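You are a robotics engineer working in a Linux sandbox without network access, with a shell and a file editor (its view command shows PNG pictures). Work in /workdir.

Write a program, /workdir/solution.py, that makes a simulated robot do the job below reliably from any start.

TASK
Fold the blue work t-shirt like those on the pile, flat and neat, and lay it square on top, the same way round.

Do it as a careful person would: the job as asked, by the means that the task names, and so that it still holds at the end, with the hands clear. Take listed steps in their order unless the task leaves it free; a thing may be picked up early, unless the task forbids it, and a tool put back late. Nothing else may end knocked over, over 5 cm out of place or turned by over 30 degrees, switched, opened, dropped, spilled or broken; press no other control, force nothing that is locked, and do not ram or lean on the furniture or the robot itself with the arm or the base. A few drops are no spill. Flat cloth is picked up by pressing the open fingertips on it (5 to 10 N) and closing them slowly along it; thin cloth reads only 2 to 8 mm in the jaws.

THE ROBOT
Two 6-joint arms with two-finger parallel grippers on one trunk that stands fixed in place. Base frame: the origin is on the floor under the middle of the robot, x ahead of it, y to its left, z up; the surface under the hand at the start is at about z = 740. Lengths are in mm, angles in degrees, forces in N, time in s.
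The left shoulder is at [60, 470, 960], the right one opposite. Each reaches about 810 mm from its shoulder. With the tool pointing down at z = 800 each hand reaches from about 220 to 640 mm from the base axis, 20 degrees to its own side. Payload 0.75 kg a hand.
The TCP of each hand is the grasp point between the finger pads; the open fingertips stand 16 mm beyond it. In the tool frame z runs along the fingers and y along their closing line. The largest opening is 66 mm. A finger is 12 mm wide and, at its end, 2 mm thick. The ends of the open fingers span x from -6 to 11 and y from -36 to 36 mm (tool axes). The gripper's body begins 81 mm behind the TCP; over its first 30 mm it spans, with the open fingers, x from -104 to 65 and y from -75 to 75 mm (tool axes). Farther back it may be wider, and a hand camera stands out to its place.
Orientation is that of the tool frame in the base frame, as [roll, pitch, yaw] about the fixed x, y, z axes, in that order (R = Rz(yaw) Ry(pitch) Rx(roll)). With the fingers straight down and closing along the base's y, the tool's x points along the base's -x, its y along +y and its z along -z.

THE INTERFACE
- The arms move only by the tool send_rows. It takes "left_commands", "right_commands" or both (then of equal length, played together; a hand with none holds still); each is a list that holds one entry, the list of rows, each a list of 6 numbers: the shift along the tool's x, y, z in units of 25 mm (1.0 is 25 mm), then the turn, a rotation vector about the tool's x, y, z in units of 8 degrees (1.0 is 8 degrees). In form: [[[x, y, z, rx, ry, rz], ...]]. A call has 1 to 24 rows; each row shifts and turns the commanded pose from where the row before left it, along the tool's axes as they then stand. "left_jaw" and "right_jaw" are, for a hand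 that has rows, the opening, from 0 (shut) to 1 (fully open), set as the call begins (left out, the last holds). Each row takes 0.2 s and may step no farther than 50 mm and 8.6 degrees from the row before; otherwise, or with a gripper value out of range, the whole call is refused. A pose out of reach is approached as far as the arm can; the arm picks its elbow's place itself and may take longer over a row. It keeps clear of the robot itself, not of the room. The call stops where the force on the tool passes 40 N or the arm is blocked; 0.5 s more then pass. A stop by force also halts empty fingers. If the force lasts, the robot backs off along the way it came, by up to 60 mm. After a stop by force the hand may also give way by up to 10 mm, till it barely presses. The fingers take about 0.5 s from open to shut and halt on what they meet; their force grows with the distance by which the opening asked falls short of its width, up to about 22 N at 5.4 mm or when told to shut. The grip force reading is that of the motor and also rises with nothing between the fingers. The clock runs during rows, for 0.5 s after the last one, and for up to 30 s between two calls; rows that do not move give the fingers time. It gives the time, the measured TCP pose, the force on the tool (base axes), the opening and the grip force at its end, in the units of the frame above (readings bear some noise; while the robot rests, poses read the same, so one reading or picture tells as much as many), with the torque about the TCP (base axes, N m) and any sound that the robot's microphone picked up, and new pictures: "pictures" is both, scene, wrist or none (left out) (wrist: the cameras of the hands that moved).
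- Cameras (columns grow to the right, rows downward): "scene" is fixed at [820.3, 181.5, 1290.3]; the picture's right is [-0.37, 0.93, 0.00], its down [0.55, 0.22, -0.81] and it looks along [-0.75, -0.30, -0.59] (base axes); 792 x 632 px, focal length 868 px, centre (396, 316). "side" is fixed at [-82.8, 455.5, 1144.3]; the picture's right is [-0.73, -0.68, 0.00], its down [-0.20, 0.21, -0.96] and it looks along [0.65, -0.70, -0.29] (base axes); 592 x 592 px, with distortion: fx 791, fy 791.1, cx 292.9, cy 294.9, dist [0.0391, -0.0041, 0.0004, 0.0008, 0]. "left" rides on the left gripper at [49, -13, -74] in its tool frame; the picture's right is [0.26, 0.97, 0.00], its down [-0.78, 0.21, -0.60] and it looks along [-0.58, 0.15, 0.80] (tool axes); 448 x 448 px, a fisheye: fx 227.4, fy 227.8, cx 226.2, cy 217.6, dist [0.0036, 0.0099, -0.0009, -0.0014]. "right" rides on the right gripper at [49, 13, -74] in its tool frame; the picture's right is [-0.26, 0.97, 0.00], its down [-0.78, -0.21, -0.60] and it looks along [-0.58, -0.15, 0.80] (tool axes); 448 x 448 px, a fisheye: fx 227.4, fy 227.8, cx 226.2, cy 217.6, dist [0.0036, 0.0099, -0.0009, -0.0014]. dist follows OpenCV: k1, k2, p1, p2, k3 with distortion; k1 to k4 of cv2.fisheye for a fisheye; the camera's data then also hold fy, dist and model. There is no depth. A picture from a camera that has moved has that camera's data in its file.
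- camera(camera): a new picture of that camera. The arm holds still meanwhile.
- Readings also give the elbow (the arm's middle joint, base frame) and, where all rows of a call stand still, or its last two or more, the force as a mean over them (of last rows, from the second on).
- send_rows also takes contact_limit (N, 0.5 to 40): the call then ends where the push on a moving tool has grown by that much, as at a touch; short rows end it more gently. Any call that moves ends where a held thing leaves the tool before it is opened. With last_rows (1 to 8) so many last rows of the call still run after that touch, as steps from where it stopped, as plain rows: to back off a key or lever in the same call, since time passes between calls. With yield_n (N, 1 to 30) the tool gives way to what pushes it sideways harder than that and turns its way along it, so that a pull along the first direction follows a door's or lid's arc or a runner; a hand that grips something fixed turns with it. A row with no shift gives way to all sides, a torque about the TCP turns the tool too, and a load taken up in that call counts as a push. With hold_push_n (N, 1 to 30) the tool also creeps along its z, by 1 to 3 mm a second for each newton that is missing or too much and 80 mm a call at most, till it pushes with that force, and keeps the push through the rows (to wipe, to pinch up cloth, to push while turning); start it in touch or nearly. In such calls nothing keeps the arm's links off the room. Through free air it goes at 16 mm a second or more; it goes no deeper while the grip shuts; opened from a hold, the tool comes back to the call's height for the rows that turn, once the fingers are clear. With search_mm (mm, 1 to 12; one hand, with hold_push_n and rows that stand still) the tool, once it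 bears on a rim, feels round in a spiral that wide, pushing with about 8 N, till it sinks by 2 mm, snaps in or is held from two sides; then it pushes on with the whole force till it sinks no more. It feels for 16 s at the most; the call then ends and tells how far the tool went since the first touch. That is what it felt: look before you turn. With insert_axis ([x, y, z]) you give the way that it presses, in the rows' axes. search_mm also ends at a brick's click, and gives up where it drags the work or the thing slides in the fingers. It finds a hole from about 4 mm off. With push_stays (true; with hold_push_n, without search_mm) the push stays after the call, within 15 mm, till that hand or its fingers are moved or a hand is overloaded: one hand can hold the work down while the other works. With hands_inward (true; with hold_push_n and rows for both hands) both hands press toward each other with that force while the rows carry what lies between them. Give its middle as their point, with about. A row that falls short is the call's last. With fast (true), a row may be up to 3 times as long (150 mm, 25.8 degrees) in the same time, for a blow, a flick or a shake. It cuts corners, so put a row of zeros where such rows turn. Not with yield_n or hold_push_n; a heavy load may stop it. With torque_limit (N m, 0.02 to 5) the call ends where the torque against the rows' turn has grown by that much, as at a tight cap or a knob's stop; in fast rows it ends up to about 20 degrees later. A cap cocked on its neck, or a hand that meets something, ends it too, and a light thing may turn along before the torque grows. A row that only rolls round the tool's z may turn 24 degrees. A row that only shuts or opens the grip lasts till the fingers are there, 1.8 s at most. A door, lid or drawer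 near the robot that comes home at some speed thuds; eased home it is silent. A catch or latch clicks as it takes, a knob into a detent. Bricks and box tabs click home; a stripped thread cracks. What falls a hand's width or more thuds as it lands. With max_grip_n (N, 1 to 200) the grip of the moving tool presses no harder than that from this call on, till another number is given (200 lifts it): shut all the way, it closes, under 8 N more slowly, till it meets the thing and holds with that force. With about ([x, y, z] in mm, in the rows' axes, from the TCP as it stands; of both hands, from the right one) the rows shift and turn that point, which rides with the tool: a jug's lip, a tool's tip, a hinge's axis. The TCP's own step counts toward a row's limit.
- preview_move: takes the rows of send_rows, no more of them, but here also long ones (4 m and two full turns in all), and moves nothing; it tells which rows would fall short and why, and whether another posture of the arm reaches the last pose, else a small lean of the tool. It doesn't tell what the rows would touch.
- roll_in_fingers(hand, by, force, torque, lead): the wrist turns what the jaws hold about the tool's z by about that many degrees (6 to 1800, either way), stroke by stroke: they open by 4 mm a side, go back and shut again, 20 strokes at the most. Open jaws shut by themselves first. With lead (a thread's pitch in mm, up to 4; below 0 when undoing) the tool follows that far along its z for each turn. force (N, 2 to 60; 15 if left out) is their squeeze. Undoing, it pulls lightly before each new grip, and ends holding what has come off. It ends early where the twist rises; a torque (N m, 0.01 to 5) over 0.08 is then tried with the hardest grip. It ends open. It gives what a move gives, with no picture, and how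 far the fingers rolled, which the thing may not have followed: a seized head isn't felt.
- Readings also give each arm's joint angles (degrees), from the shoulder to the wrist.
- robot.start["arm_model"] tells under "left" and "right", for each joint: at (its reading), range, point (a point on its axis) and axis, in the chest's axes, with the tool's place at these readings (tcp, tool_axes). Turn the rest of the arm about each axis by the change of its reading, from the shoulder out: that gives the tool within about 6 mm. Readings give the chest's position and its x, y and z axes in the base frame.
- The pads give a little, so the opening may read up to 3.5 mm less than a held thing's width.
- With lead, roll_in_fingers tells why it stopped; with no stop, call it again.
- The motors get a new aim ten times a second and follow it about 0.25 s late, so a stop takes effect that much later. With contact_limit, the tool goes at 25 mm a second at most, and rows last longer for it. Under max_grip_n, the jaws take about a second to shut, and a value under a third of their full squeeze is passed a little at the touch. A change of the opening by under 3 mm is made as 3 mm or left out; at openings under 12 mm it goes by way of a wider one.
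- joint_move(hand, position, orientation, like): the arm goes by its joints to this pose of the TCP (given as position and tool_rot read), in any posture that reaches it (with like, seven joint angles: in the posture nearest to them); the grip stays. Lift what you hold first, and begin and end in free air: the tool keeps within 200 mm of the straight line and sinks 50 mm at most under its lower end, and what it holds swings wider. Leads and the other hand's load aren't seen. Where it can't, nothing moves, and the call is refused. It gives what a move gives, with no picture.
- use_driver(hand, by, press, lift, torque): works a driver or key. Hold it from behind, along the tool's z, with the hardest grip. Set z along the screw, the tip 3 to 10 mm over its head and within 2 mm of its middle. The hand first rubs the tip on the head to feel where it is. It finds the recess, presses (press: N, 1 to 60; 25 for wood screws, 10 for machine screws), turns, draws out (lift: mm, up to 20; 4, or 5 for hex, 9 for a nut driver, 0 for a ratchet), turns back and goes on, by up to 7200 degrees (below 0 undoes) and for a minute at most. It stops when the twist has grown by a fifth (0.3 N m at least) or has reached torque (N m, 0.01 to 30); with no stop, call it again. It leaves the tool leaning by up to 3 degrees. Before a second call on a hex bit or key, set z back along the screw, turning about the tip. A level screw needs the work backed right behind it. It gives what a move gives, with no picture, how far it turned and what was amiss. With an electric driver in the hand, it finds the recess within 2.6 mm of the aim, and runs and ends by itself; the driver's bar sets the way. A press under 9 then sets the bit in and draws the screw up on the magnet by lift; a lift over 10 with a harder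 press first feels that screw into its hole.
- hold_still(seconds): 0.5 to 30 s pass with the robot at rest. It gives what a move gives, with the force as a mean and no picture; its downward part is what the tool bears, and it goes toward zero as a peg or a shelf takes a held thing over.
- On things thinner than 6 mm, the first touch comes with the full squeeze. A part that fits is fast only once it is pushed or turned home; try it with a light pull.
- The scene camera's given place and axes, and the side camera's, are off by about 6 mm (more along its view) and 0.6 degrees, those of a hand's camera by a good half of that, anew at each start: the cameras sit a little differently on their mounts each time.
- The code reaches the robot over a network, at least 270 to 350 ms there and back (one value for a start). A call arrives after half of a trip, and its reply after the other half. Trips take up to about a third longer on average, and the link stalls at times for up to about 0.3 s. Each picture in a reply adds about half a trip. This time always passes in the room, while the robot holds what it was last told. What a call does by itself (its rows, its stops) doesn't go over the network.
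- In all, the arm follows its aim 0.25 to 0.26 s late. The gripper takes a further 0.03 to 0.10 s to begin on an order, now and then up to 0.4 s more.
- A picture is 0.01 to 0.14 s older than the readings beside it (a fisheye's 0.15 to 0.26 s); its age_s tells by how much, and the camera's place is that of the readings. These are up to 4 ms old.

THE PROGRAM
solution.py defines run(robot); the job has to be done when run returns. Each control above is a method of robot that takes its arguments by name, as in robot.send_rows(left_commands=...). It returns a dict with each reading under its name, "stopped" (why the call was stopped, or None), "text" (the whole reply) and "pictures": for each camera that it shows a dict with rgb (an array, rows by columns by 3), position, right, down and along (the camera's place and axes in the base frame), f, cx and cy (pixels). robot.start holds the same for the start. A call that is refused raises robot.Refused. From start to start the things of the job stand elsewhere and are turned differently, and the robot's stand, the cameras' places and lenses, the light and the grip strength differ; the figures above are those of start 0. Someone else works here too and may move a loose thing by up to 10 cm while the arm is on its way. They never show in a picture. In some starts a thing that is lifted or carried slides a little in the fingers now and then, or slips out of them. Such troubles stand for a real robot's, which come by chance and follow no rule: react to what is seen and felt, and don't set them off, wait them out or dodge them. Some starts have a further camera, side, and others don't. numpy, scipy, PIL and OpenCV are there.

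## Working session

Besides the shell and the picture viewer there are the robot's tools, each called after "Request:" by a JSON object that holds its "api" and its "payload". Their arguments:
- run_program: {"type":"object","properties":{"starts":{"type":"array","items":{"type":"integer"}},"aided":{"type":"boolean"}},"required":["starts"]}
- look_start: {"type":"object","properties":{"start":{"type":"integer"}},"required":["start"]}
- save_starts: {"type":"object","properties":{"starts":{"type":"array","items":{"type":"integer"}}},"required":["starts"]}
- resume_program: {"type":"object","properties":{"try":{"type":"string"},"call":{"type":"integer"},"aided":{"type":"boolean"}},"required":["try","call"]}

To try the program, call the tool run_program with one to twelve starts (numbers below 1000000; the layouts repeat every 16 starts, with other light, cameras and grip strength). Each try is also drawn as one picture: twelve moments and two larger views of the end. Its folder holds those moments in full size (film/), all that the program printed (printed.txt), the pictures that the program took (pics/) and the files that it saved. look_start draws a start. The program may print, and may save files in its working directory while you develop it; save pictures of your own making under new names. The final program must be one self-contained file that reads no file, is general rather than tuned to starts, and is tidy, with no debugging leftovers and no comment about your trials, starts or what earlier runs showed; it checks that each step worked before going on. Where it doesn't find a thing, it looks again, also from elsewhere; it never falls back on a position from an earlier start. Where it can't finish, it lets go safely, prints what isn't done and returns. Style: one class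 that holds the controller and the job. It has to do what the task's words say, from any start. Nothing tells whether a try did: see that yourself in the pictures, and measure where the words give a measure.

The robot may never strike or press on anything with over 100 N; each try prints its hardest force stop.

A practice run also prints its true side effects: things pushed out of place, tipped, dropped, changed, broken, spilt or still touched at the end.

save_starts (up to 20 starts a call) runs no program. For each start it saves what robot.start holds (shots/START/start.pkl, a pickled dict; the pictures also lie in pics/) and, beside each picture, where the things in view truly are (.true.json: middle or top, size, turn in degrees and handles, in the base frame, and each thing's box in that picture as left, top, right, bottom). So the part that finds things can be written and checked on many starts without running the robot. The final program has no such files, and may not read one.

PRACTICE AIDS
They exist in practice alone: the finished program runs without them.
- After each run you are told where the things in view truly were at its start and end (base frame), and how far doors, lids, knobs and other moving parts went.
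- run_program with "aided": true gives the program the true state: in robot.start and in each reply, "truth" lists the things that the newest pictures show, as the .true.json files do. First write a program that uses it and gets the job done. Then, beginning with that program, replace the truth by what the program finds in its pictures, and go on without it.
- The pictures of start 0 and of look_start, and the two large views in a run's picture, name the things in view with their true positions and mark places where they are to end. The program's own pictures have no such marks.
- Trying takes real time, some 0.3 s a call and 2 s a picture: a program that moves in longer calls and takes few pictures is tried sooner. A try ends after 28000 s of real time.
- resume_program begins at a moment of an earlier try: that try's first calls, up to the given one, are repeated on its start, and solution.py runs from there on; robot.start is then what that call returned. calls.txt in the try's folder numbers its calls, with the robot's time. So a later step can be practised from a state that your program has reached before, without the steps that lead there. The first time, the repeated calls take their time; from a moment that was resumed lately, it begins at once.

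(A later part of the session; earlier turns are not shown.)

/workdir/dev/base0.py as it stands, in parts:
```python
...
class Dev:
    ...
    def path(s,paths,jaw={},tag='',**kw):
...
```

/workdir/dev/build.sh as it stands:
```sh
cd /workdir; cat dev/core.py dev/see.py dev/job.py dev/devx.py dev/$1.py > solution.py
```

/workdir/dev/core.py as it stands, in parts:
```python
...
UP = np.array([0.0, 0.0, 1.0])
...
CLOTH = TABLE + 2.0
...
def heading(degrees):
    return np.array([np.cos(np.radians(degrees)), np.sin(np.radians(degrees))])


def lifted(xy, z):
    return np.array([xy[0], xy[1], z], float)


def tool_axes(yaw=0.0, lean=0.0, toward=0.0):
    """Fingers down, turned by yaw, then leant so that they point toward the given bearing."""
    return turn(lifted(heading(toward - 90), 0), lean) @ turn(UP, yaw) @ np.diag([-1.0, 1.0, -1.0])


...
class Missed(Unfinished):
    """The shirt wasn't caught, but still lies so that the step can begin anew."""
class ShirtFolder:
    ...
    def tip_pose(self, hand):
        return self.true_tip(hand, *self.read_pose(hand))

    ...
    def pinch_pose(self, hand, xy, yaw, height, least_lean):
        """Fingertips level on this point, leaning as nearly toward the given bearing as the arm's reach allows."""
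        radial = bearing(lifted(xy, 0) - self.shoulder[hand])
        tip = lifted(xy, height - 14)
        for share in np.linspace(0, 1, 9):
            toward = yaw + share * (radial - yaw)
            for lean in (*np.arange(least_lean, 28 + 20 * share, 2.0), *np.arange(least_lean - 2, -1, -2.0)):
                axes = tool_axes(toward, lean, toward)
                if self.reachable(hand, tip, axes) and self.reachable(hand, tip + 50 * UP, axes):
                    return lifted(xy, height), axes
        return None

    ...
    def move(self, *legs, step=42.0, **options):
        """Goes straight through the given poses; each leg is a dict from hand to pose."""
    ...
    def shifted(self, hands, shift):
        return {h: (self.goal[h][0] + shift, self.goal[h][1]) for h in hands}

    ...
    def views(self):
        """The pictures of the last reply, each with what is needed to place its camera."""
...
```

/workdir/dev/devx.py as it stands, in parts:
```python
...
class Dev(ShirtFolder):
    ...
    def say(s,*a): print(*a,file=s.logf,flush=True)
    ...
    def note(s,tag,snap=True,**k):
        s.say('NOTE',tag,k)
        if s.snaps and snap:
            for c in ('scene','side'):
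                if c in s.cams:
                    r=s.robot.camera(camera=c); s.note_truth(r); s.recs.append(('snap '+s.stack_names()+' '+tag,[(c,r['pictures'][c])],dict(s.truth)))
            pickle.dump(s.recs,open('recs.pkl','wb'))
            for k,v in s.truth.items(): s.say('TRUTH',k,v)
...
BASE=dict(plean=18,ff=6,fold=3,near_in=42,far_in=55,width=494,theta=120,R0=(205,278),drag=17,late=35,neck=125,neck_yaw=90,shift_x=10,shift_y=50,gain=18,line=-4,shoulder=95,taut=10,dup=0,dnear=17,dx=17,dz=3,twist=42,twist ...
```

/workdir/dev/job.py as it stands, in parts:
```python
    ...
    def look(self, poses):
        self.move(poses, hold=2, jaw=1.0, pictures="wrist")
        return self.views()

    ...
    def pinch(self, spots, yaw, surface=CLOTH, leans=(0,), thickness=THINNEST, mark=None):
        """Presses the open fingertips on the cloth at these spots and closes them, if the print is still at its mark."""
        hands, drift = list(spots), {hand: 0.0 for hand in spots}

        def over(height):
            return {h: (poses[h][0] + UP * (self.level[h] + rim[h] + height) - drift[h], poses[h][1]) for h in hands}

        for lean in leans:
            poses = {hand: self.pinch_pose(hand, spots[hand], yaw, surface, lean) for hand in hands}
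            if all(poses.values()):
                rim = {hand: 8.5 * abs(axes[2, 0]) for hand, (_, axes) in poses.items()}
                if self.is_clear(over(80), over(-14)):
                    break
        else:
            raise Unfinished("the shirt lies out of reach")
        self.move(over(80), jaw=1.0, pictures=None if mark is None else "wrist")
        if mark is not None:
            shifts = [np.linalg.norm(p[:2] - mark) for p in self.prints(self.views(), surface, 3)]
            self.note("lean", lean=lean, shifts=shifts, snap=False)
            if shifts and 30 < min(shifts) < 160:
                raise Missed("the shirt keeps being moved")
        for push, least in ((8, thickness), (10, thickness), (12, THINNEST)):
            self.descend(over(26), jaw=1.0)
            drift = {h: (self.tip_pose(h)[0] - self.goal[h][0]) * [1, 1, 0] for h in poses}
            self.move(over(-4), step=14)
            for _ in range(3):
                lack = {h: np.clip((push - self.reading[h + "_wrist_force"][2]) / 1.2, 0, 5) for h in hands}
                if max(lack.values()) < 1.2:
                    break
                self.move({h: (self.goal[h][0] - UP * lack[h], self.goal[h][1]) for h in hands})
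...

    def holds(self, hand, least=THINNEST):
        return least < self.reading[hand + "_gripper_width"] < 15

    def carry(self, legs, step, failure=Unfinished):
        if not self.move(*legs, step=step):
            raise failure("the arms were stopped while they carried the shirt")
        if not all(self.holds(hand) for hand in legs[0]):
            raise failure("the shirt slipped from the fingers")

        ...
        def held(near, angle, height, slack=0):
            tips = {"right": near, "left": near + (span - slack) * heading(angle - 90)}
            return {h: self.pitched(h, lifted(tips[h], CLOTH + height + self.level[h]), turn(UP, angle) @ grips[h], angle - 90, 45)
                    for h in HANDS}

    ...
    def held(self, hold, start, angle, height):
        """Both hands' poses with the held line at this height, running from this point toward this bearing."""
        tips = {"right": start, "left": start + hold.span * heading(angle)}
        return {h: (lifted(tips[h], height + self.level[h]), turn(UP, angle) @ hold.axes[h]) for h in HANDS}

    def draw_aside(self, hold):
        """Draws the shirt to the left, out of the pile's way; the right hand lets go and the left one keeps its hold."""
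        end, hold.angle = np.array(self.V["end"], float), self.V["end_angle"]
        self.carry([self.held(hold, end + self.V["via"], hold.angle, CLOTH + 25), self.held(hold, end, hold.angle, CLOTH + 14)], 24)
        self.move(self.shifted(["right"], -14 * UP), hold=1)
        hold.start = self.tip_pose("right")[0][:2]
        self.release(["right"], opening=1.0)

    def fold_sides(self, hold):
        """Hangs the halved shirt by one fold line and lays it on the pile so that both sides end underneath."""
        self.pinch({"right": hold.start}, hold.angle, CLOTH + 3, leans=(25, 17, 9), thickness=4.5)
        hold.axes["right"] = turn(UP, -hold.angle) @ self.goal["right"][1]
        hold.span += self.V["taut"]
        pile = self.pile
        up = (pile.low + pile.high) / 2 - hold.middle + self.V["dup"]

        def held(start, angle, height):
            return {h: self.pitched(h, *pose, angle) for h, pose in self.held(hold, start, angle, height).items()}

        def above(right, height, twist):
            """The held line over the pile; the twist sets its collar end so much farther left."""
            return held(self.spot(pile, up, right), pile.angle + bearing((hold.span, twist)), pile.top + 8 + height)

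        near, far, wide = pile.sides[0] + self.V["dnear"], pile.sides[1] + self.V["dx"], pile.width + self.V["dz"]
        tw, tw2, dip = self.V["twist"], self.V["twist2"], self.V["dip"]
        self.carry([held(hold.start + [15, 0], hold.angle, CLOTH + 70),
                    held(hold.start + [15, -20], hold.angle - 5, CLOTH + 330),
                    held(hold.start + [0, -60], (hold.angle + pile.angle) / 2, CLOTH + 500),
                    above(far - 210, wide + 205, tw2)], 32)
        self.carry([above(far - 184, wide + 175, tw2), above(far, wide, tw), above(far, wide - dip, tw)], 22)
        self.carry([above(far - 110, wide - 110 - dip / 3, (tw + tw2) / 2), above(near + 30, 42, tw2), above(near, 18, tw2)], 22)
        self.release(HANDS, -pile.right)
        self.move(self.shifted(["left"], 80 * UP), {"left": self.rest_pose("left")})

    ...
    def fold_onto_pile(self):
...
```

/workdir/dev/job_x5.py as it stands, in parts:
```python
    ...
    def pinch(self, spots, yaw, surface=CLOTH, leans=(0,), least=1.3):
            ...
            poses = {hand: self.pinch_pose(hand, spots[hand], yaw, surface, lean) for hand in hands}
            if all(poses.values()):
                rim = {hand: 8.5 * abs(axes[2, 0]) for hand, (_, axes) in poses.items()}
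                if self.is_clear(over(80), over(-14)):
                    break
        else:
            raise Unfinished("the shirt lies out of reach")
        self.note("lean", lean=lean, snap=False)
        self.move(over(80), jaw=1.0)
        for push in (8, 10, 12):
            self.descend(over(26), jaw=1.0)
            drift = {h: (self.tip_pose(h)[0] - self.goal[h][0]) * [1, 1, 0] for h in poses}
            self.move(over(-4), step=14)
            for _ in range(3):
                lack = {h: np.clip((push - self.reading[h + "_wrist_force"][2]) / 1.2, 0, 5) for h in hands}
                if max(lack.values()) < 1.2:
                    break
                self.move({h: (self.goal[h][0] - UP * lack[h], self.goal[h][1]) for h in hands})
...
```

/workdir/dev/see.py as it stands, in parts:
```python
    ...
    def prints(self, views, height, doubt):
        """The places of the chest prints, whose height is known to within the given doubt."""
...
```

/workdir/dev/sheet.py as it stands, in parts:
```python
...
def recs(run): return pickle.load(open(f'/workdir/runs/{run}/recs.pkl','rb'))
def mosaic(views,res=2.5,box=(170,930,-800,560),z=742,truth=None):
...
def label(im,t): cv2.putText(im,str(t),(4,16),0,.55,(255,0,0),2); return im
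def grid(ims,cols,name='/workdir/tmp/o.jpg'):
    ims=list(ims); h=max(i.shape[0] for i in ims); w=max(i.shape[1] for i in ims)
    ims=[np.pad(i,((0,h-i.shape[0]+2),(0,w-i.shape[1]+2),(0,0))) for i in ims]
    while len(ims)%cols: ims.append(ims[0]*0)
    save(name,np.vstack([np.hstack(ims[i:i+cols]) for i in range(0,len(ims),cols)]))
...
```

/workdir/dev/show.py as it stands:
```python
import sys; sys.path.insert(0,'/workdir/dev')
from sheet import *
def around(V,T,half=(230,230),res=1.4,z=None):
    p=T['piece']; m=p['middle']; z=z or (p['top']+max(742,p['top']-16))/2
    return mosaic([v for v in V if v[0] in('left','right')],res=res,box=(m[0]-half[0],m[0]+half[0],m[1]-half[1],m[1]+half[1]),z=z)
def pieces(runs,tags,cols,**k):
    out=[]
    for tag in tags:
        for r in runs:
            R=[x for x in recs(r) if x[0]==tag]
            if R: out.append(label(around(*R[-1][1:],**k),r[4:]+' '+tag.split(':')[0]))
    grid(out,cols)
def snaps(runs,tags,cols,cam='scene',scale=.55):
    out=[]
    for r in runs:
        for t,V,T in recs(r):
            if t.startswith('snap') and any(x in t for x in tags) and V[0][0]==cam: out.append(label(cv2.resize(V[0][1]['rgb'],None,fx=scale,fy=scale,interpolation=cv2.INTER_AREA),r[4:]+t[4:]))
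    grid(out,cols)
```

```bash
cd /workdir; cat > /tmp/p.py <<'E'
import sys; sys.path.insert(0,'/workdir/dev')
from show import *
out=[]
for k in sys.argv[2:]:
    R=[x for x in recs(f'{sys.argv[1]}_start{k}') if x[0]=='slide_pile:pile']
    t,V,T=R[-1]
    out.append(label(mosaic([v for v in V if v[0] in('left','right')],res=1.2,box=(190,720,-80,400),z=748),k))
grid(out,4)
E
python3 /tmp/p.py 025 13 12 8 4 0 7 5; grep -E "fold_sides/pinch|draw_aside/release" runs/025_start{13,5}/log.txt | cut -c18-190
```

```text
log.txt:draw_aside/release       #32 t=86.3 r tip=[300.7 147.3 744.2] err=[0.7 4.3 5.2] lean=25 F=[2.6 6.4 2.8] w=65.8 g=0.0 q=[ 65.  42.  13.  49. -36.] 
log.txt:draw_aside/release       #33 t=88.1 r tip=[297.3 139.7 790.2] err=[ -2.7  -3.3 -18.8] lean=23 F=[ 2.5  5.8 -4. ] w=66.0 g=0.1 q=[ 60.  42.  12.  56. -34.] 
log.txt:fold_sides/pinch         #49 t=137.6 r tip=[301.2 145.9 827.6] err=[0.1 0.6 2. ] lean=25 F=[ -5.3 -12.1  -0.9] w=66.0 g=0.1 q=[ 58.  41.  11.  57. -32.] 
log.txt:fold_sides/pinch         #50 t=138.8 r tip=[301.2 149.  777.6] err=[0.1 3.7 6. ] lean=25 F=[ 0.5 -0.9  2. ] w=66.0 g=0.1 q=[ 62.  41.  12.  53. -34.] 
log.txt:fold_sides/pinch         #51 t=140.3 r tip=[301.7 146.5 748.9] err=[0.7 4.9 7.3] lean=25 F=[1.5 1.  2.4] w=66.0 g=0.0 q=[ 64.  42.  13.  49. -36.] 
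log.txt:fold_sides/pinch         #52 t=141.3 r tip=[302.  146.7 745. ] err=[1.  5.2 8.1] lean=26 F=[-0.3 -1.4  3.5] w=66.0 g=0.1 q=[ 65.  42.  13.  49. -36.] 
log.txt:fold_sides/pinch         #53 t=142.4 r tip=[302.2 147.  744.5] err=[ 1.2  5.5 11.3] lean=26 F=[-2.8 -7.5  7.4] w=66.0 g=0.1 q=[ 65.  42.  13.  48. -36.] 
log.txt:fold_sides/pinch         #54 t=145.7 r tip=[301.8 149.  744.1] err=[ 0.8  7.5 10.9] lean=26 F=[-2.1 -5.2  6.2] w=5.5 g=32.1 q=[ 65.  42.  13.  49. -36.] 
og.txt:draw_aside/release       #46 t=120.7 r tip=[309.1 143.9 745.9] err=[9.1 0.9 5.4] lean=25 F=[-2.3 -6.3  6.3] w=65.4 g=0.0 q=[ 65.  42.  12.  50. -36.] 
og.txt:draw_aside/release       #47 t=122.3 r tip=[302.5 136.  783.8] err=[  2.5  -7.  -26.8] lean=23 F=[ 0.4  1.6 -3.9] w=66.0 g=0.1 q=[ 61.  42.  10.  57. -35.] 
og.txt:fold_sides/pinch         #70 t=191.2 r tip=[311.2 142.8 821.7] err=[ 4.4 -1.3 -5.7] lean=26 F=[ -6.9 -12.4   0.1] w=66.0 g=0.1 q=[ 58.  42.  12.  57. -36.] 
og.txt:fold_sides/pinch         #71 t=192.4 r tip=[312.8 145.6 773. ] err=[ 6.   1.5 -0.4] lean=26 F=[0.2 2.4 2.4] w=66.0 g=0.0 q=[ 63.  42.  13.  52. -38.] 
og.txt:fold_sides/pinch         #72 t=193.9 r tip=[309.8 143.8 746.6] err=[9.  1.2 3.2] lean=27 F=[2.4 2.1 5.1] w=66.0 g=0.1 q=[ 64.  46.  14.  47. -39.] 
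og.txt:fold_sides/pinch         #73 t=194.9 r tip=[309.5 144.2 746.2] err=[8.7 1.6 5.2] lean=27 F=[-4.5 -9.8  6.7] w=66.0 g=0.1 q=[ 64.  46.  14.  47. -39.] 
og.txt:fold_sides/pinch         #74 t=197.8 r tip=[307.7 145.5 746.2] err=[6.9 2.9 5.1] lean=27 F=[-4.2 -9.5  6. ] w=6.8 g=16.3 q=[ 64.  45.  14.  47. -39.] 
```

View /workdir/tmp/o.jpg

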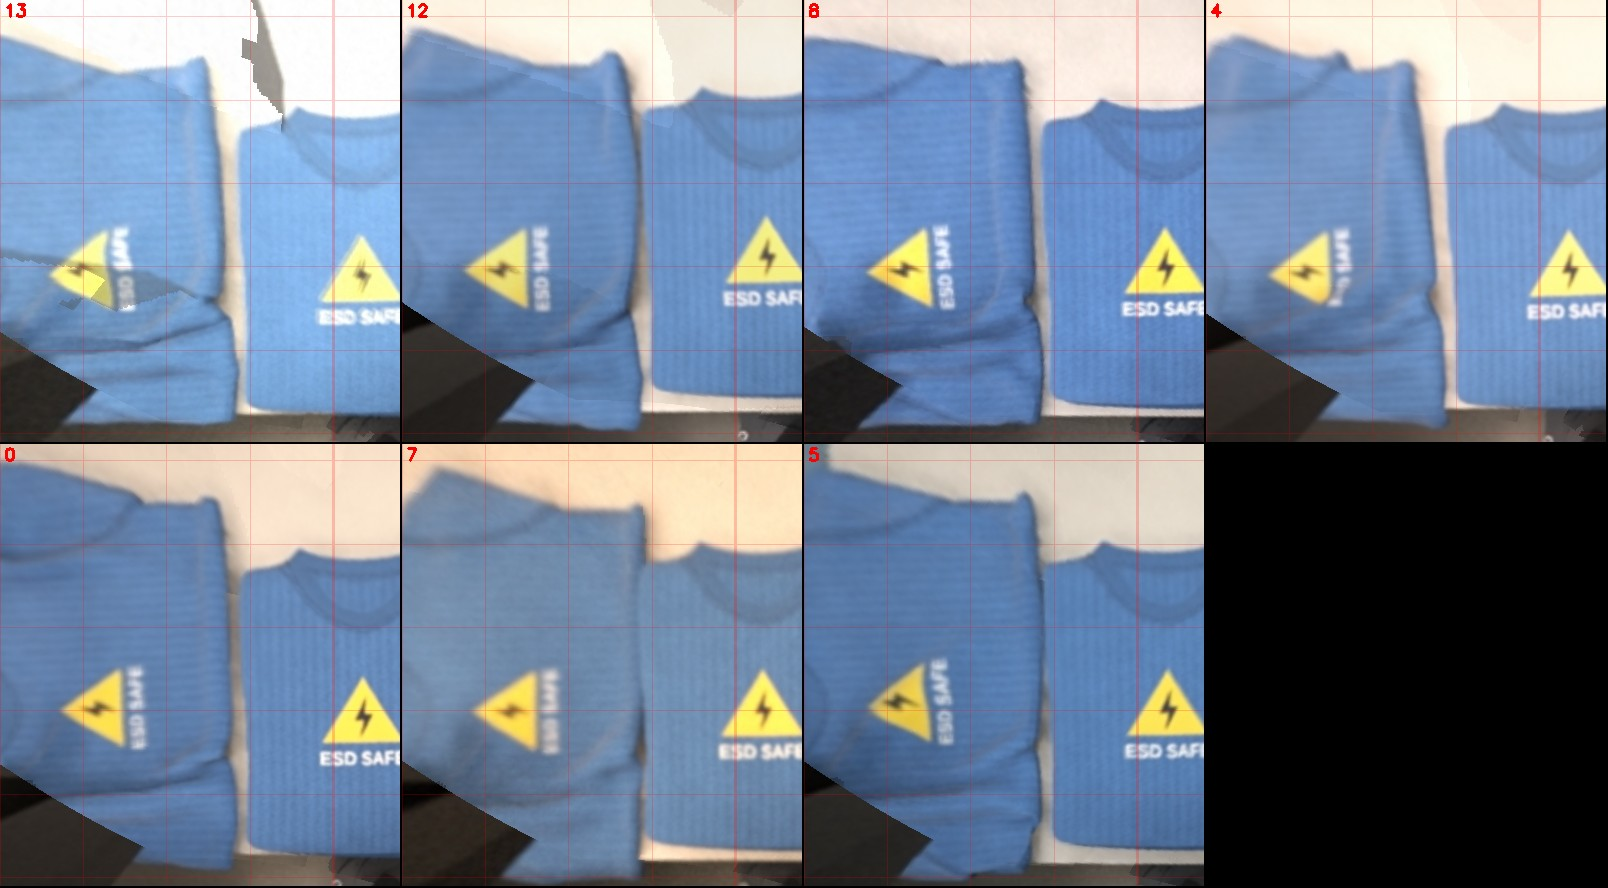

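```bash
cd /workdir; grep -h "NOTE lean" runs/025_start{13,12,8,4}/log.txt | cut -c1-120; python3 - <<'E'
s=open('dev/core.py').read()
s=s.replace('''        tip = lifted(xy, height - 14)
        for share''','''        tip, yaw = lifted(xy, height - 14), min(yaw, radial + 155)
        for share''')
open('dev/core.py','w').write(s)
s=open('dev/job.py').read()
s=s.replace('''        for lean in leans:
            poses =''','''        if mark is not None:
            self.look({hand: (lifted(spots[hand], surface + 200), tool_axes(yaw / 2)) for hand in hands})
            self.check_unmoved(mark, surface)
        for lean in leans:
            poses =''')
a=s.index('''        if mark is not None:
            shifts'''); b=s.index('        for push, least in')
s=s[:a]+'''        if mark is not None:
            self.check_unmoved(mark, surface)
'''+s[b:]
s=s.replace('''    def holds(self''','''    def check_unmoved(self, mark, height):
        shifts = [np.linalg.norm(p[:2] - mark) for p in self.prints(self.views(), height, 3)]
        self.note("unmoved", shifts=shifts, snap=False)
        if shifts and 30 < min(shifts) < 160:
            raise Missed("the shirt keeps being moved")

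    def holds(self''')
a=s.index('    def draw_aside'); b=s.index('    def fold_sides')
s=s[:a]+'''    def draw_aside(self, hold):
        """Draws the shirt to the left, out of the pile's way; the right hand lets go and the left one keeps its hold."""
        hold.start, hold.angle = np.array(self.V["end"], float), self.V["end_angle"]
        self.carry([self.held(hold, hold.start + self.V["via"], hold.angle, CLOTH + 25),
                    self.held(hold, hold.start, hold.angle, CLOTH + 14)], 24)
        self.move(self.shifted(["right"], -14 * UP), hold=1)
        self.move(self.shifted(["right"], lifted(self.V["spread"] * heading(hold.angle + 90), 0)), step=14, hold=1, jaw=1.0)
        hold.left_at = self.tip_pose("right")[0][:2]
        self.move(self.shifted(["right"], 80 * UP), step=25)

'''+s[b:]
s=s.replace('self.pinch({"right": hold.start}, hold.angle','self.pinch({"right": hold.left_at}, hold.angle')
s=s.replace('''held(hold.start + [15, 0], hold.angle, CLOTH + 70),
                    held(hold.start + [15, -20], hold.angle - 5, CLOTH + 330),
                    held(hold.start + [0, -60], (hold''','''held(hold.start - [10, 0], hold.angle, CLOTH + 70),
                    held(hold.start - [15, 20], hold.angle - 5, CLOTH + 330),
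                    held(hold.start - [30, 60], (hold''')
open('dev/job.py','w').write(s)
s=open('dev/devx.py').read()
a=s.index('BASE=')
s=s[:a]+'BASE=dict(plean=18,ff=6,fold=3,near_in=42,far_in=55,width=494,theta=119,R0=(205,278),drag=17,late=35,neck=125,neck_yaw=90,shift_x=10,shift_y=50,gain=18,line=-4,shoulder=95,taut=10,dup=0,dnear=19,dx=17,dz=3,twist=38,twist2=12,dip=15,pile_x=409,gap=184,end=(330,143),via=(20,-10),end_angle=96,spread=33,peek=False)\n'
open('dev/devx.py','w').write(s)
E
cat > dev/e18.py <<'E'
def run(robot):
    d=Dev(robot); d.V=dict(BASE)
    d.V.update({13:{},12:{},8:dict(dip=0),4:dict(dip=30),10:dict(spread=42),2:dict(spread=42,dip=0),
      0:dict(spread=25),7:dict(dx=5,twist=26),1:dict(dx=5,twist=26,dip=0),5:dict(dx=30,twist=50),3:dict(dz=-12),15:dict(dz=15)}.get(d.lay,{})); d.say('V',d.V)
    print(d.fold_onto_pile())
E
sh dev/build.sh e18; for n in 13 1; do python3 dev/fake.py $n 2>&1 | tail -3; grep -E "tip=|SPAN|unmoved" tmp/f/log.txt | grep -E "take_by|draw_aside|fold_sides|unmoved|pinch/look" | cut -c1-105; done
```

```text
NOTE lean {'lean': 10, 'shifts': []}
NOTE lean {'lean': 25, 'shifts': []}
NOTE lean {'lean': 0, 'shifts': []}
NOTE lean {'lean': 10, 'shifts': []}
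NOTE lean {'lean': 25, 'shifts': []}
NOTE lean {'lean': 0, 'shifts': []}
NOTE lean {'lean': 10, 'shifts': []}
NOTE lean {'lean': 25, 'shifts': []}
NOTE lean {'lean': 0, 'shifts': []}
NOTE lean {'lean': 10, 'shifts': []}
NOTE lean {'lean': 25, 'shifts': []}
[]
calls 60 clock 163
pinch/look               #8 t=22.6 r tip=[283.2  61.7 942. ] err=[-0. -0.  0.] lean=7 F=[0 0 8] w=66.0 g=
pinch/look               #8 t=22.6 l tip=[576.3  61.9 942. ] err=[-0. -0.  0.] lean=28 F=[0 0 8] w=66.0 g
NOTE unmoved {'shifts': [np.float64(0.40173372597357365)]}
NOTE unmoved {'shifts': [np.float64(0.22816771901336397)]}
pinch/look               #22 t=54.6 r tip=[437.2 -33.5 945. ] err=[-0.  0.  0.] lean=8 F=[0 0 8] w=66.0 g
pinch/look               #22 t=54.6 l tip=[322.5 183.1 945. ] err=[-0. -0.  0.] lean=0 F=[0 0 8] w=66.0 g
NOTE unmoved {'shifts': [np.float64(0.8925846311225664)]}
take_by_side/pinch       #24 t=57.3 r tip=[437.2 -33.5 824.6] err=[-0.  0.  0.] lean=25 F=[0 0 8] w=66.0 
take_by_side/pinch       #24 t=57.3 l tip=[322.5 183.1 824.6] err=[-0. -0.  0.] lean=25 F=[0 0 8] w=66.0 
NOTE unmoved {'shifts': []}
take_by_side/pinch       #25 t=58.5 r tip=[437.2 -33.5 770.6] err=[-0.  0.  0.] lean=25 F=[0 0 8] w=66.0 
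take_by_side/pinch       #25 t=58.5 l tip=[322.5 183.1 770.6] err=[-0. -0.  0.] lean=25 F=[0 0 8] w=66.0 
take_by_side/pinch       #26 t=60.0 r tip=[437.2 -33.5 740.6] err=[-0.  0.  0.] lean=25 F=[0 0 8] w=66.0 
take_by_side/pinch       #26 t=60.0 l tip=[322.5 183.1 740.6] err=[-0. -0.  0.] lean=25 F=[0 0 8] w=66.0 
take_by_side/pinch       #27 t=61.2 r tip=[437.2 -33.5 740.6] err=[-0.  0.  0.] lean=25 F=[0 0 8] w=6 g=0
take_by_side/pinch       #27 t=61.2 l tip=[322.5 183.1 740.6] err=[-0. -0.  0.] lean=25 F=[0 0 8] w=6 g=0
take_by_side             #28 t=62.3 l tip=[322.5 183.1 763. ] err=[-0. -0.  0.] lean=25 F=[0 0 8] w=6 g=0
take_by_side             #28 t=62.3 r tip=[437.2 -33.5 763. ] err=[-0.  0.  0.] lean=25 F=[0 0 8] w=6 g=0
draw_aside               #29 t=65.3 l tip=[304.4 386.7 752. ] err=[-0. -0.  0.] lean=25 F=[0 0 8] w=6 g=0
draw_aside               #29 t=65.3 r tip=[330. 143. 752.] err=[-0.  0.  0.] lean=28 F=[0 0 8] w=6 g=0.0 
draw_aside               #30 t=66.6 r tip=[330. 143. 738.] err=[-0.  0.  0.] lean=28 F=[0 0 8] w=6 g=0.0 
draw_aside               #31 t=68.2 r tip=[297.2 139.6 738. ] err=[-0.  0.  0.] lean=25 F=[0 0 8] w=66.0 
draw_aside               #32 t=69.9 r tip=[297.2 139.6 818. ] err=[-0.  0.  0.] lean=25 F=[0 0 8] w=66.0 
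fold_sides/pinch         #48 t=115.5 r tip=[297.2 139.6 824.6] err=[-0.  0.  0.] lean=25 F=[0 0 8] w=66.0
fold_sides/pinch         #49 t=116.7 r tip=[297.2 139.6 770.6] err=[-0.  0.  0.] lean=25 F=[0 0 8] w=66.0
fold_sides/pinch         #50 t=118.2 r tip=[297.2 139.6 740.6] err=[-0.  0.  0.] lean=25 F=[0 0 8] w=66.0
fold_sides/pinch         #51 t=119.4 r tip=[297.2 139.6 740.6] err=[-0.  0.  0.] lean=25 F=[0 0 8] w=6 g=
fold_sides               #53 t=128.1 l tip=[ 507.9   18.4 1273.6] err=[ 0. -0. -0.] lean=75 F=[0 0 8] w=6
fold_sides               #53 t=128.1 r tip=[ 252.9    9.3 1273.6] err=[-0. -0.  0.] lean=50 F=[0 0 8] w=6
fold_sides               #54 t=132.2 l tip=[ 503.3 -166.  1053.6] err=[-0. -0. -0.] lean=77 F=[0 0 8] w=6
fold_sides               #54 t=132.2 r tip=[ 250.6 -200.7 1053.6] err=[-0. -0.  0.] lean=25 F=[0 0 8] w=6
fold_sides               #55 t=136.6 l tip=[508.7  94.  796. ] err=[-0. -0. -0.] lean=25 F=[0 0 8] w=6 g=
fold_sides               #55 t=136.6 r tip=[253.8  84.8 796. ] err=[-0. -0.  0.] lean=25 F=[0 0 8] w=6 g=
fold_sides/release       #56 t=137.7 l tip=[508.7  94.  796. ] err=[-0. -0. -0.] lean=25 F=[0 0 8] w=19.8
fold_sides/release       #56 t=137.7 r tip=[253.8  84.8 796. ] err=[-0. -0.  0.] lean=25 F=[0 0 8] w=19.8
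fold_sides/release       #57 t=139.3 l tip=[508.8 106.  866. ] err=[-0. -0. -0.] lean=25 F=[0 0 8] w=19.8
fold_sides/release       #57 t=139.3 r tip=[253.9  96.8 866. ] err=[-0. -0.  0.] lean=25 F=[0 0 8] w=19.8
fold_sides               #58 t=142.2 l tip=[ 380.  380. 1080.] err=[ 0. -0. -0.] lean=0 F=[0 0 8] w=19.8 
[]
calls 72 clock 191
pinch/look               #9 t=24.2 l tip=[446.1 146.1 942. ] err=[-0. -0.  0.] lean=0 F=[0 0 8] w=66.0 g=
NOTE unmoved {'shifts': []}
NOTE unmoved {'shifts': []}
pinch/look               #20 t=46.7 r tip=[293.2  46.9 942. ] err=[-0. -0.  0.] lean=5 F=[0 0 8] w=66.0 g
pinch/look               #20 t=46.7 l tip=[586.3  46.7 942. ] err=[-0. -0.  0.] lean=32 F=[0 0 8] w=66.0 
NOTE unmoved {'shifts': [np.float64(0.7163971131372365)]}
NOTE unmoved {'shifts': [np.float64(0.6265453667002737)]}
pinch/look               #34 t=78.8 r tip=[436.8 -35.3 945. ] err=[-0.  0.  0.] lean=8 F=[0 0 8] w=66.0 g
pinch/look               #34 t=78.8 l tip=[323.  182.4 945. ] err=[-0.  0.  0.] lean=0 F=[0 0 8] w=66.0 g
NOTE unmoved {'shifts': [np.float64(0.9614508974756996)]}
take_by_side/pinch       #36 t=81.4 r tip=[436.8 -35.3 824.6] err=[-0.  0.  0.] lean=25 F=[0 0 8] w=66.0 
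take_by_side/pinch       #36 t=81.4 l tip=[323.  182.4 820.6] err=[-0. -0.  0.] lean=25 F=[0 0 8] w=66.0 
NOTE unmoved {'shifts': []}
take_by_side/pinch       #37 t=82.7 r tip=[436.8 -35.3 770.6] err=[-0.  0.  0.] lean=25 F=[0 0 8] w=66.0 
take_by_side/pinch       #37 t=82.7 l tip=[323.  182.4 766.6] err=[-0. -0.  0.] lean=25 F=[0 0 8] w=66.0 
take_by_side/pinch       #38 t=84.1 r tip=[436.8 -35.3 740.6] err=[-0.  0.  0.] lean=25 F=[0 0 8] w=66.0 
take_by_side/pinch       #38 t=84.1 l tip=[323.  182.4 736.6] err=[-0. -0.  0.] lean=25 F=[0 0 8] w=66.0 
take_by_side/pinch       #39 t=85.4 r tip=[436.8 -35.3 740.6] err=[-0.  0.  0.] lean=25 F=[0 0 8] w=6 g=0
take_by_side/pinch       #39 t=85.4 l tip=[323.  182.4 736.6] err=[-0. -0.  0.] lean=25 F=[0 0 8] w=6 g=0
take_by_side             #40 t=86.4 l tip=[323.  182.4 759. ] err=[-0. -0.  0.] lean=25 F=[0 0 8] w=6 g=0
take_by_side             #40 t=86.4 r tip=[436.8 -35.3 763. ] err=[-0.  0.  0.] lean=25 F=[0 0 8] w=6 g=0
draw_aside               #41 t=89.5 l tip=[304.3 387.3 748. ] err=[-0. -0.  0.] lean=25 F=[0 0 8] w=6 g=0
draw_aside               #41 t=89.5 r tip=[330. 143. 752.] err=[-0.  0.  0.] lean=27 F=[0 0 8] w=6 g=0.1 
draw_aside               #42 t=90.7 r tip=[330. 143. 738.] err=[-0.  0.  0.] lean=28 F=[0 0 8] w=6 g=0.1 
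draw_aside               #43 t=92.4 r tip=[297.2 139.6 738. ] err=[-0.  0.  0.] lean=25 F=[0 0 8] w=66.0 
draw_aside               #44 t=94.0 r tip=[297.2 139.6 818. ] err=[-0.  0.  0.] lean=25 F=[0 0 8] w=66.0 
fold_sides/pinch         #61 t=143.4 r tip=[297.2 139.6 824.6] err=[0. 0. 0.] lean=25 F=[0 0 8] w=66.0 g=
fold_sides/pinch         #62 t=144.7 r tip=[297.2 139.6 770.6] err=[0. 0. 0.] lean=25 F=[0 0 8] w=66.0 g=
fold_sides/pinch         #63 t=146.1 r tip=[297.2 139.6 740.6] err=[0. 0. 0.] lean=25 F=[0 0 8] w=66.0 g=
fold_sides/pinch         #64 t=147.4 r tip=[297.2 139.6 740.6] err=[0. 0. 0.] lean=25 F=[0 0 8] w=6 g=0.1
fold_sides               #66 t=156.1 l tip=[ 507.7   31.  1270.4] err=[-0.  0.  0.] lean=73 F=[0 0 8] w=6
fold_sides               #66 t=156.1 r tip=[ 252.3   19.9 1274.4] err=[ 0. -0.  0.] lean=53 F=[0 0 8] w=6
fold_sides               #67 t=159.9 l tip=[ 504.8 -163.5 1065.1] err=[-1.1  1.6 -0.3] lean=78 F=[0 0 8] 
fold_sides               #67 t=159.9 r tip=[ 251.6 -190.1 1069.4] err=[0. 0. 0.] lean=25 F=[0 0 8] w=6 g=
fold_sides               #68 t=164.6 l tip=[507.9  96.1 791.3] err=[-0. -0.  0.] lean=25 F=[0 0 8] w=6 g=
fold_sides               #68 t=164.6 r tip=[252.6  85.  795.3] err=[-0.  0.  0.] lean=25 F=[0 0 8] w=6 g=
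fold_sides/release       #69 t=165.7 l tip=[507.9  96.1 791.3] err=[-0. -0.  0.] lean=25 F=[0 0 8] w=19.8
fold_sides/release       #69 t=165.7 r tip=[252.6  85.  795.3] err=[-0.  0.  0.] lean=25 F=[0 0 8] w=19.8
fold_sides/release       #70 t=167.3 l tip=[508.  108.1 861.3] err=[-0. -0.  0.] lean=25 F=[0 0 8] w=19.8
fold_sides/release       #70 t=167.3 r tip=[252.6  97.  865.3] err=[-0.  0.  0.] lean=25 F=[0 0 8] w=19.8
fold_sides               #71 t=170.2 l tip=[ 380.  380. 1080.] err=[0. 0. 0.] lean=0 F=[0 0 8] w=19.8 g=0
```

```bash
cd /workdir; python3 - <<'E'
s=open('dev/job.py').read()
s=s.replace('''            self.look({hand: (lifted(spots[hand], surface + 200), tool_axes(yaw / 2)) for hand in hands})
            self.check_unmoved(mark, surface)
''','''            self.check_unmoved(spots, yaw / 2, mark)
''')
s=s.replace('''        self.move(over(80), jaw=1.0, pictures=None if mark is None else "wrist")
        if mark is not None:
            self.check_unmoved(mark, surface)
''','''        self.move(over(80), jaw=1.0)
''')
a=s.index('    def check_unmoved'); b=s.index('    def holds(self')
s=s[:a]+'''    def check_unmoved(self, spots, yaw, mark):
        """Looks from just above the spots whether the print is still at its mark."""
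        back = min(0, max((mark - spot) @ heading(yaw) for spot in spots.values())) * heading(yaw)
        views = self.look({hand: (lifted(spot + back, CLOTH + 200), tool_axes(yaw)) for hand, spot in spots.items()})
        shifts = [np.linalg.norm(p[:2] - mark) for p in self.prints(views, CLOTH + 3, 3)]
        self.note("unmoved", shifts=shifts, snap=False)
        if shifts and 25 < min(shifts) < 160:
            raise Missed("the shirt keeps being moved")

'''+s[b:]
open('dev/job.py','w').write(s)
E
sh dev/build.sh e18; for n in 1; do python3 dev/fake.py $n 2>&1 | tail -3; grep -E "unmoved|pinch/look" tmp/f/log.txt | cut -c1-105; done
```

```text
[]
calls 72 clock 191
pinch/look               #9 t=24.6 l tip=[384.   83.6 942. ] err=[-0.  0.  0.] lean=0 F=[0 0 8] w=66.0 g=
NOTE unmoved {'shifts': [np.float64(0.9349429263737744)]}
pinch/look               #20 t=47.1 r tip=[293.2  46.7 942. ] err=[-0. -0.  0.] lean=4 F=[0 0 8] w=66.0 g
pinch/look               #20 t=47.1 l tip=[586.2  47.  942. ] err=[-0. -0.  0.] lean=32 F=[0 0 8] w=66.0 
NOTE unmoved {'shifts': [np.float64(2.791223060763371)]}
pinch/look               #34 t=79.2 r tip=[436.8 -35.3 942. ] err=[-0.  0.  0.] lean=7 F=[0 0 8] w=66.0 g
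pinch/look               #34 t=79.2 l tip=[323.  182.4 942. ] err=[-0. -0. -0.] lean=0 F=[0 0 8] w=66.0 g
NOTE unmoved {'shifts': [np.float64(0.7633064565383565)]}
```

Request:
{"api": "run_program", "payload": {"starts": [13,12,8,4,10,2,0,7,1,5,3,15], "aided": true}}

```text
start 13: the program ran to its end; ended at 193 s after 69 calls; force stops 0; side effects: shirt pile was pushed out of place; picture: runs/026_start13/film.png
truly, at the start (base frame, mm): blue work t-shirt middle [438.0, 106.0, 744.0], its own corners (two of the hem, then the upper outer ends) [[238.0, -264.0, 742.0], [605.0, -251.0, 742.0], [694.0, 300.0, 742.0], [211.0, 278.0, 658.0]], the middle of its top edge [445.0, 416.0, 742.0], 78% lying open
truly, at the end (base frame, mm): blue work t-shirt middle [387.0, -43.0, 790.0], its own corners (two of the hem, then the upper outer ends) [[527.0, 0.0, 781.0], [507.0, -75.0, 781.0], [434.0, -12.0, 781.0], [452.0, -94.0, 788.0]], the middle of its top edge [572.0, -33.0, 781.0], 30% lying open; folded blue t-shirt middle [409.0, -45.0, 769.0], turned -86.0 degrees; folded blue t-shirt middle [403.0, -49.0, 750.0], turned -89.0 degrees
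[]

start 12: the program ran to its end; ended at 245 s after 88 calls; force stops 0; side effects: shirt pile was pushed out of place; picture: runs/026_start12/film.png
truly, at the start (base frame, mm): blue work t-shirt middle [438.0, 56.0, 744.0], its own corners (two of the hem, then the upper outer ends) [[238.0, -314.0, 742.0], [605.0, -302.0, 742.0], [695.0, 250.0, 742.0], [211.0, 228.0, 658.0]], the middle of its top edge [445.0, 366.0, 742.0], 78% lying open; folded blue t-shirt middle [551.0, -494.0, 769.0], turned -88.0 degrees; folded blue t-shirt middle [545.0, -489.0, 750.0], turned -90.0 degrees
truly, at the end (base frame, mm): blue work t-shirt middle [390.0, -33.0, 791.0], its own corners (two of the hem, then the upper outer ends) [[536.0, 17.0, 781.0], [512.0, -74.0, 781.0], [440.0, -18.0, 780.0], [445.0, -52.0, 787.0]], the middle of its top edge [578.0, -42.0, 781.0], 30% lying open; folded blue t-shirt middle [413.0, -33.0, 769.0], turned -89.0 degrees; folded blue t-shirt middle [406.0, -34.0, 750.0], turned -93.0 degrees
[]

start 8: the program ran to its end; ended at 227 s after 84 calls; force stops 0; side effects: shirt pile was pushed out of place; picture: runs/026_start8/film.png
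truly, at the start (base frame, mm): blue work t-shirt middle [438.0, 56.0, 744.0], its own corners (two of the hem, then the upper outer ends) [[238.0, -314.0, 742.0], [605.0, -302.0, 742.0], [695.0, 250.0, 742.0], [211.0, 228.0, 658.0]], the middle of its top edge [445.0, 366.0, 742.0], 78% lying open; folded blue t-shirt middle [461.0, -492.0, 769.0], turned -90.0 degrees; folded blue t-shirt middle [455.0, -486.0, 750.0], turned -92.0 degrees
truly, at the end (base frame, mm): blue work t-shirt middle [391.0, -36.0, 791.0], its own corners (two of the hem, then the upper outer ends) [[545.0, 6.0, 781.0], [512.0, -56.0, 781.0], [440.0, -18.0, 786.0], [452.0, -87.0, 795.0]], the middle of its top edge [572.0, -45.0, 781.0], 28% lying open; folded blue t-shirt middle [416.0, -41.0, 769.0], turned -90.0 degrees; folded blue t-shirt middle [409.0, -50.0, 750.0], turned -91.0 degrees
[]

start 4: the program ran to its end; ended at 242 s after 89 calls; force stops 0; side effects: shirt pile was pushed out of place; picture: runs/026_start4/film.png
truly, at the start (base frame, mm): blue work t-shirt middle [438.0, 6.0, 744.0], its own corners (two of the hem, then the upper outer ends) [[238.0, -364.0, 742.0], [605.0, -352.0, 742.0], [695.0, 200.0, 742.0], [211.0, 178.0, 658.0]], the middle of its top edge [445.0, 316.0, 742.0], 78% lying open; folded blue t-shirt middle [513.0, -540.0, 769.0], turned -90.0 degrees; folded blue t-shirt middle [507.0, -534.0, 750.0], turned -93.0 degrees
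truly, at the end (base frame, mm): blue work t-shirt middle [404.0, -33.0, 791.0], its own corners (two of the hem, then the upper outer ends) [[546.0, 16.0, 781.0], [538.0, -77.0, 780.0], [469.0, -10.0, 780.0], [436.0, -45.0, 785.0]], the middle of its top edge [583.0, -35.0, 781.0], 29% lying open; folded blue t-shirt middle [413.0, -39.0, 769.0], turned -89.0 degrees; folded blue t-shirt middle [406.0, -40.0, 750.0], turned -91.0 degrees
['the shirt sticks out past the pile']

start 10: the program ran to its end; ended at 225 s after 83 calls; force stops 0; side effects: shirt pile was pushed out of place; picture: runs/026_start10/film.png
truly, at the start (base frame, mm): blue work t-shirt middle [438.0, 56.0, 744.0], its own corners (two of the hem, then the upper outer ends) [[238.0, -314.0, 742.0], [605.0, -302.0, 742.0], [695.0, 250.0, 742.0], [211.0, 228.0, 658.0]], the middle of its top edge [445.0, 366.0, 742.0], 78% lying open; folded blue t-shirt middle [433.0, -478.0, 769.0], turned -89.0 degrees
truly, at the end (base frame, mm): blue work t-shirt middle [399.0, -35.0, 792.0], its own corners (two of the hem, then the upper outer ends) [[534.0, 7.0, 781.0], [522.0, -46.0, 781.0], [460.0, -61.0, 780.0], [447.0, -81.0, 798.0]], the middle of its top edge [577.0, -41.0, 781.0], 28% lying open; folded blue t-shirt middle [414.0, -39.0, 769.0], turned -91.0 degrees; folded blue t-shirt middle [407.0, -45.0, 750.0], turned -92.0 degrees
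[]

start 2: the program ran to its end; ended at 222 s after 84 calls; force stops 0; side effects: shirt pile was pushed out of place; picture: runs/026_start2/film.png
truly, at the start (base frame, mm): blue work t-shirt middle [438.0, 6.0, 744.0], its own corners (two of the hem, then the upper outer ends) [[238.0, -364.0, 742.0], [605.0, -352.0, 742.0], [695.0, 200.0, 742.0], [211.0, 178.0, 658.0]], the middle of its top edge [445.0, 316.0, 742.0], 78% lying open; folded blue t-shirt middle [450.0, -526.0, 769.0], turned -87.0 degrees; folded blue t-shirt middle [444.0, -521.0, 750.0], turned -90.0 degrees
truly, at the end (base frame, mm): blue work t-shirt middle [384.0, -27.0, 791.0], its own corners (two of the hem, then the upper outer ends) [[537.0, 23.0, 781.0], [510.0, -46.0, 781.0], [438.0, 18.0, 780.0], [428.0, -67.0, 791.0]], the middle of its top edge [560.0, -30.0, 782.0], 28% lying open; folded blue t-shirt middle [404.0, -32.0, 769.0], turned -88.0 degrees; folded blue t-shirt middle [396.0, -38.0, 750.0], turned -89.0 degrees
[]

start 0: the program ran to its end; ended at 234 s after 84 calls; force stops 0; side effects: shirt pile was pushed out of place; picture: runs/026_start0/film.png
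truly, at the start (base frame, mm): blue work t-shirt middle [438.0, 6.0, 744.0], its own corners (two of the hem, then the upper outer ends) [[238.0, -364.0, 742.0], [605.0, -352.0, 742.0], [695.0, 200.0, 742.0], [211.0, 178.0, 658.0]], the middle of its top edge [445.0, 316.0, 742.0], 78% lying open
truly, at the end (base frame, mm): blue work t-shirt middle [392.0, -25.0, 791.0], its own corners (two of the hem, then the upper outer ends) [[534.0, 29.0, 780.0], [511.0, -50.0, 781.0], [454.0, -2.0, 780.0], [445.0, -63.0, 793.0]], the middle of its top edge [571.0, -31.0, 781.0], 29% lying open; folded blue t-shirt middle [407.0, -33.0, 769.0], turned -89.0 degrees; folded blue t-shirt middle [399.0, -36.0, 750.0], turned -91.0 degrees
[]

start 7: the program ran to its end; ended at 231 s after 83 calls; force stops 0; side effects: shirt pile was pushed out of place; picture: runs/026_start7/film.png
truly, at the start (base frame, mm): blue work t-shirt middle [438.0, -44.0, 744.0], its own corners (two of the hem, then the upper outer ends) [[238.0, -414.0, 742.0], [605.0, -402.0, 742.0], [695.0, 150.0, 742.0], [211.0, 128.0, 658.0]], the middle of its top edge [445.0, 266.0, 742.0], 78% lying open
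truly, at the end (base frame, mm): blue work t-shirt middle [389.0, -35.0, 791.0], its own corners (two of the hem, then the upper outer ends) [[547.0, 12.0, 781.0], [530.0, -64.0, 781.0], [462.0, 6.0, 780.0], [430.0, -76.0, 789.0]], the middle of its top edge [564.0, -47.0, 781.0], 28% lying open; folded blue t-shirt middle [413.0, -37.0, 769.0], turned -89.0 degrees; folded blue t-shirt middle [405.0, -42.0, 750.0], turned -91.0 degrees
[]

start 1: the program ran to its end; ended at 257 s after 89 calls; force stops 0; side effects: shirt pile was pushed out of place; picture: runs/026_start1/film.png
truly, at the start (base frame, mm): blue work t-shirt middle [438.0, -94.0, 744.0], its own corners (two of the hem, then the upper outer ends) [[238.0, -464.0, 742.0], [605.0, -451.0, 742.0], [694.0, 100.0, 742.0], [211.0, 78.0, 658.0]], the middle of its top edge [445.0, 216.0, 742.0], 78% lying open
truly, at the end (base frame, mm): blue work t-shirt middle [387.0, -35.0, 792.0], its own corners (two of the hem, then the upper outer ends) [[545.0, 20.0, 781.0], [498.0, -48.0, 780.0], [443.0, 8.0, 780.0], [454.0, -82.0, 794.0]], the middle of its top edge [565.0, -53.0, 781.0], 27% lying open; folded blue t-shirt middle [414.0, -40.0, 769.0], turned -90.0 degrees; folded blue t-shirt middle [407.0, -45.0, 750.0], turned -91.0 degrees
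[]

start 5: the program ran to its end; ended at 249 s after 90 calls; force stops 0; side effects: shirt pile was pushed out of place; picture: runs/026_start5/film.png
truly, at the start (base frame, mm): blue work t-shirt middle [438.0, -94.0, 744.0], its own corners (two of the hem, then the upper outer ends) [[238.0, -464.0, 742.0], [605.0, -452.0, 742.0], [695.0, 100.0, 742.0], [211.0, 78.0, 658.0]], the middle of its top edge [445.0, 216.0, 742.0], 78% lying open; folded blue t-shirt middle [516.0, -625.0, 769.0], turned -90.0 degrees; folded blue t-shirt middle [510.0, -619.0, 750.0], turned -92.0 degrees
truly, at the end (base frame, mm): blue work t-shirt middle [402.0, -33.0, 790.0], its own corners (two of the hem, then the upper outer ends) [[556.0, 29.0, 781.0], [514.0, -57.0, 781.0], [466.0, -42.0, 780.0], [469.0, -77.0, 792.0]], the middle of its top edge [585.0, -32.0, 782.0], 29% lying open; folded blue t-shirt middle [428.0, -31.0, 769.0], turned -89.0 degrees; folded blue t-shirt middle [422.0, -42.0, 750.0], turned -91.0 degrees
[]

start 3: the program ran to its end; ended at 242 s after 90 calls; force stops 0; side effects: shirt pile was pushed out of place; picture: runs/026_start3/film.png
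truly, at the start (base frame, mm): blue work t-shirt middle [438.0, -44.0, 744.0], its own corners (two of the hem, then the upper outer ends) [[238.0, -414.0, 742.0], [605.0, -402.0, 742.0], [695.0, 150.0, 742.0], [211.0, 128.0, 658.0]], the middle of its top edge [445.0, 266.0, 742.0], 78% lying open; folded blue t-shirt middle [476.0, -575.0, 769.0], turned -88.0 degrees; folded blue t-shirt middle [470.0, -570.0, 750.0], turned -91.0 degrees
truly, at the end (base frame, mm): blue work t-shirt middle [402.0, -23.0, 792.0], its own corners (two of the hem, then the upper outer ends) [[548.0, 3.0, 781.0], [520.0, -55.0, 780.0], [462.0, 10.0, 780.0], [457.0, -79.0, 796.0]], the middle of its top edge [580.0, -27.0, 781.0], 28% lying open; folded blue t-shirt middle [413.0, -29.0, 769.0], turned -90.0 degrees; folded blue t-shirt middle [406.0, -35.0, 750.0], turned -91.0 degrees
[]

start 15: the program ran to its end; ended at 255 s after 91 calls; force stops 0; side effects: shirt pile was pushed out of place; picture: runs/026_start15/film.png
truly, at the start (base frame, mm): blue work t-shirt middle [438.0, 6.0, 744.0], its own corners (two of the hem, then the upper outer ends) [[238.0, -364.0, 742.0], [605.0, -352.0, 742.0], [695.0, 200.0, 742.0], [211.0, 178.0, 658.0]], the middle of its top edge [445.0, 316.0, 742.0], 78% lying open
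truly, at the end (base frame, mm): blue work t-shirt middle [403.0, -46.0, 791.0], its own corners (two of the hem, then the upper outer ends) [[559.0, 17.0, 781.0], [530.0, -78.0, 781.0], [468.0, -28.0, 780.0], [458.0, -89.0, 789.0]], the middle of its top edge [576.0, -51.0, 781.0], 29% lying open; folded blue t-shirt middle [418.0, -45.0, 769.0], turned -90.0 degrees; folded blue t-shirt middle [410.0, -50.0, 750.0], turned -92.0 degrees
[]
```

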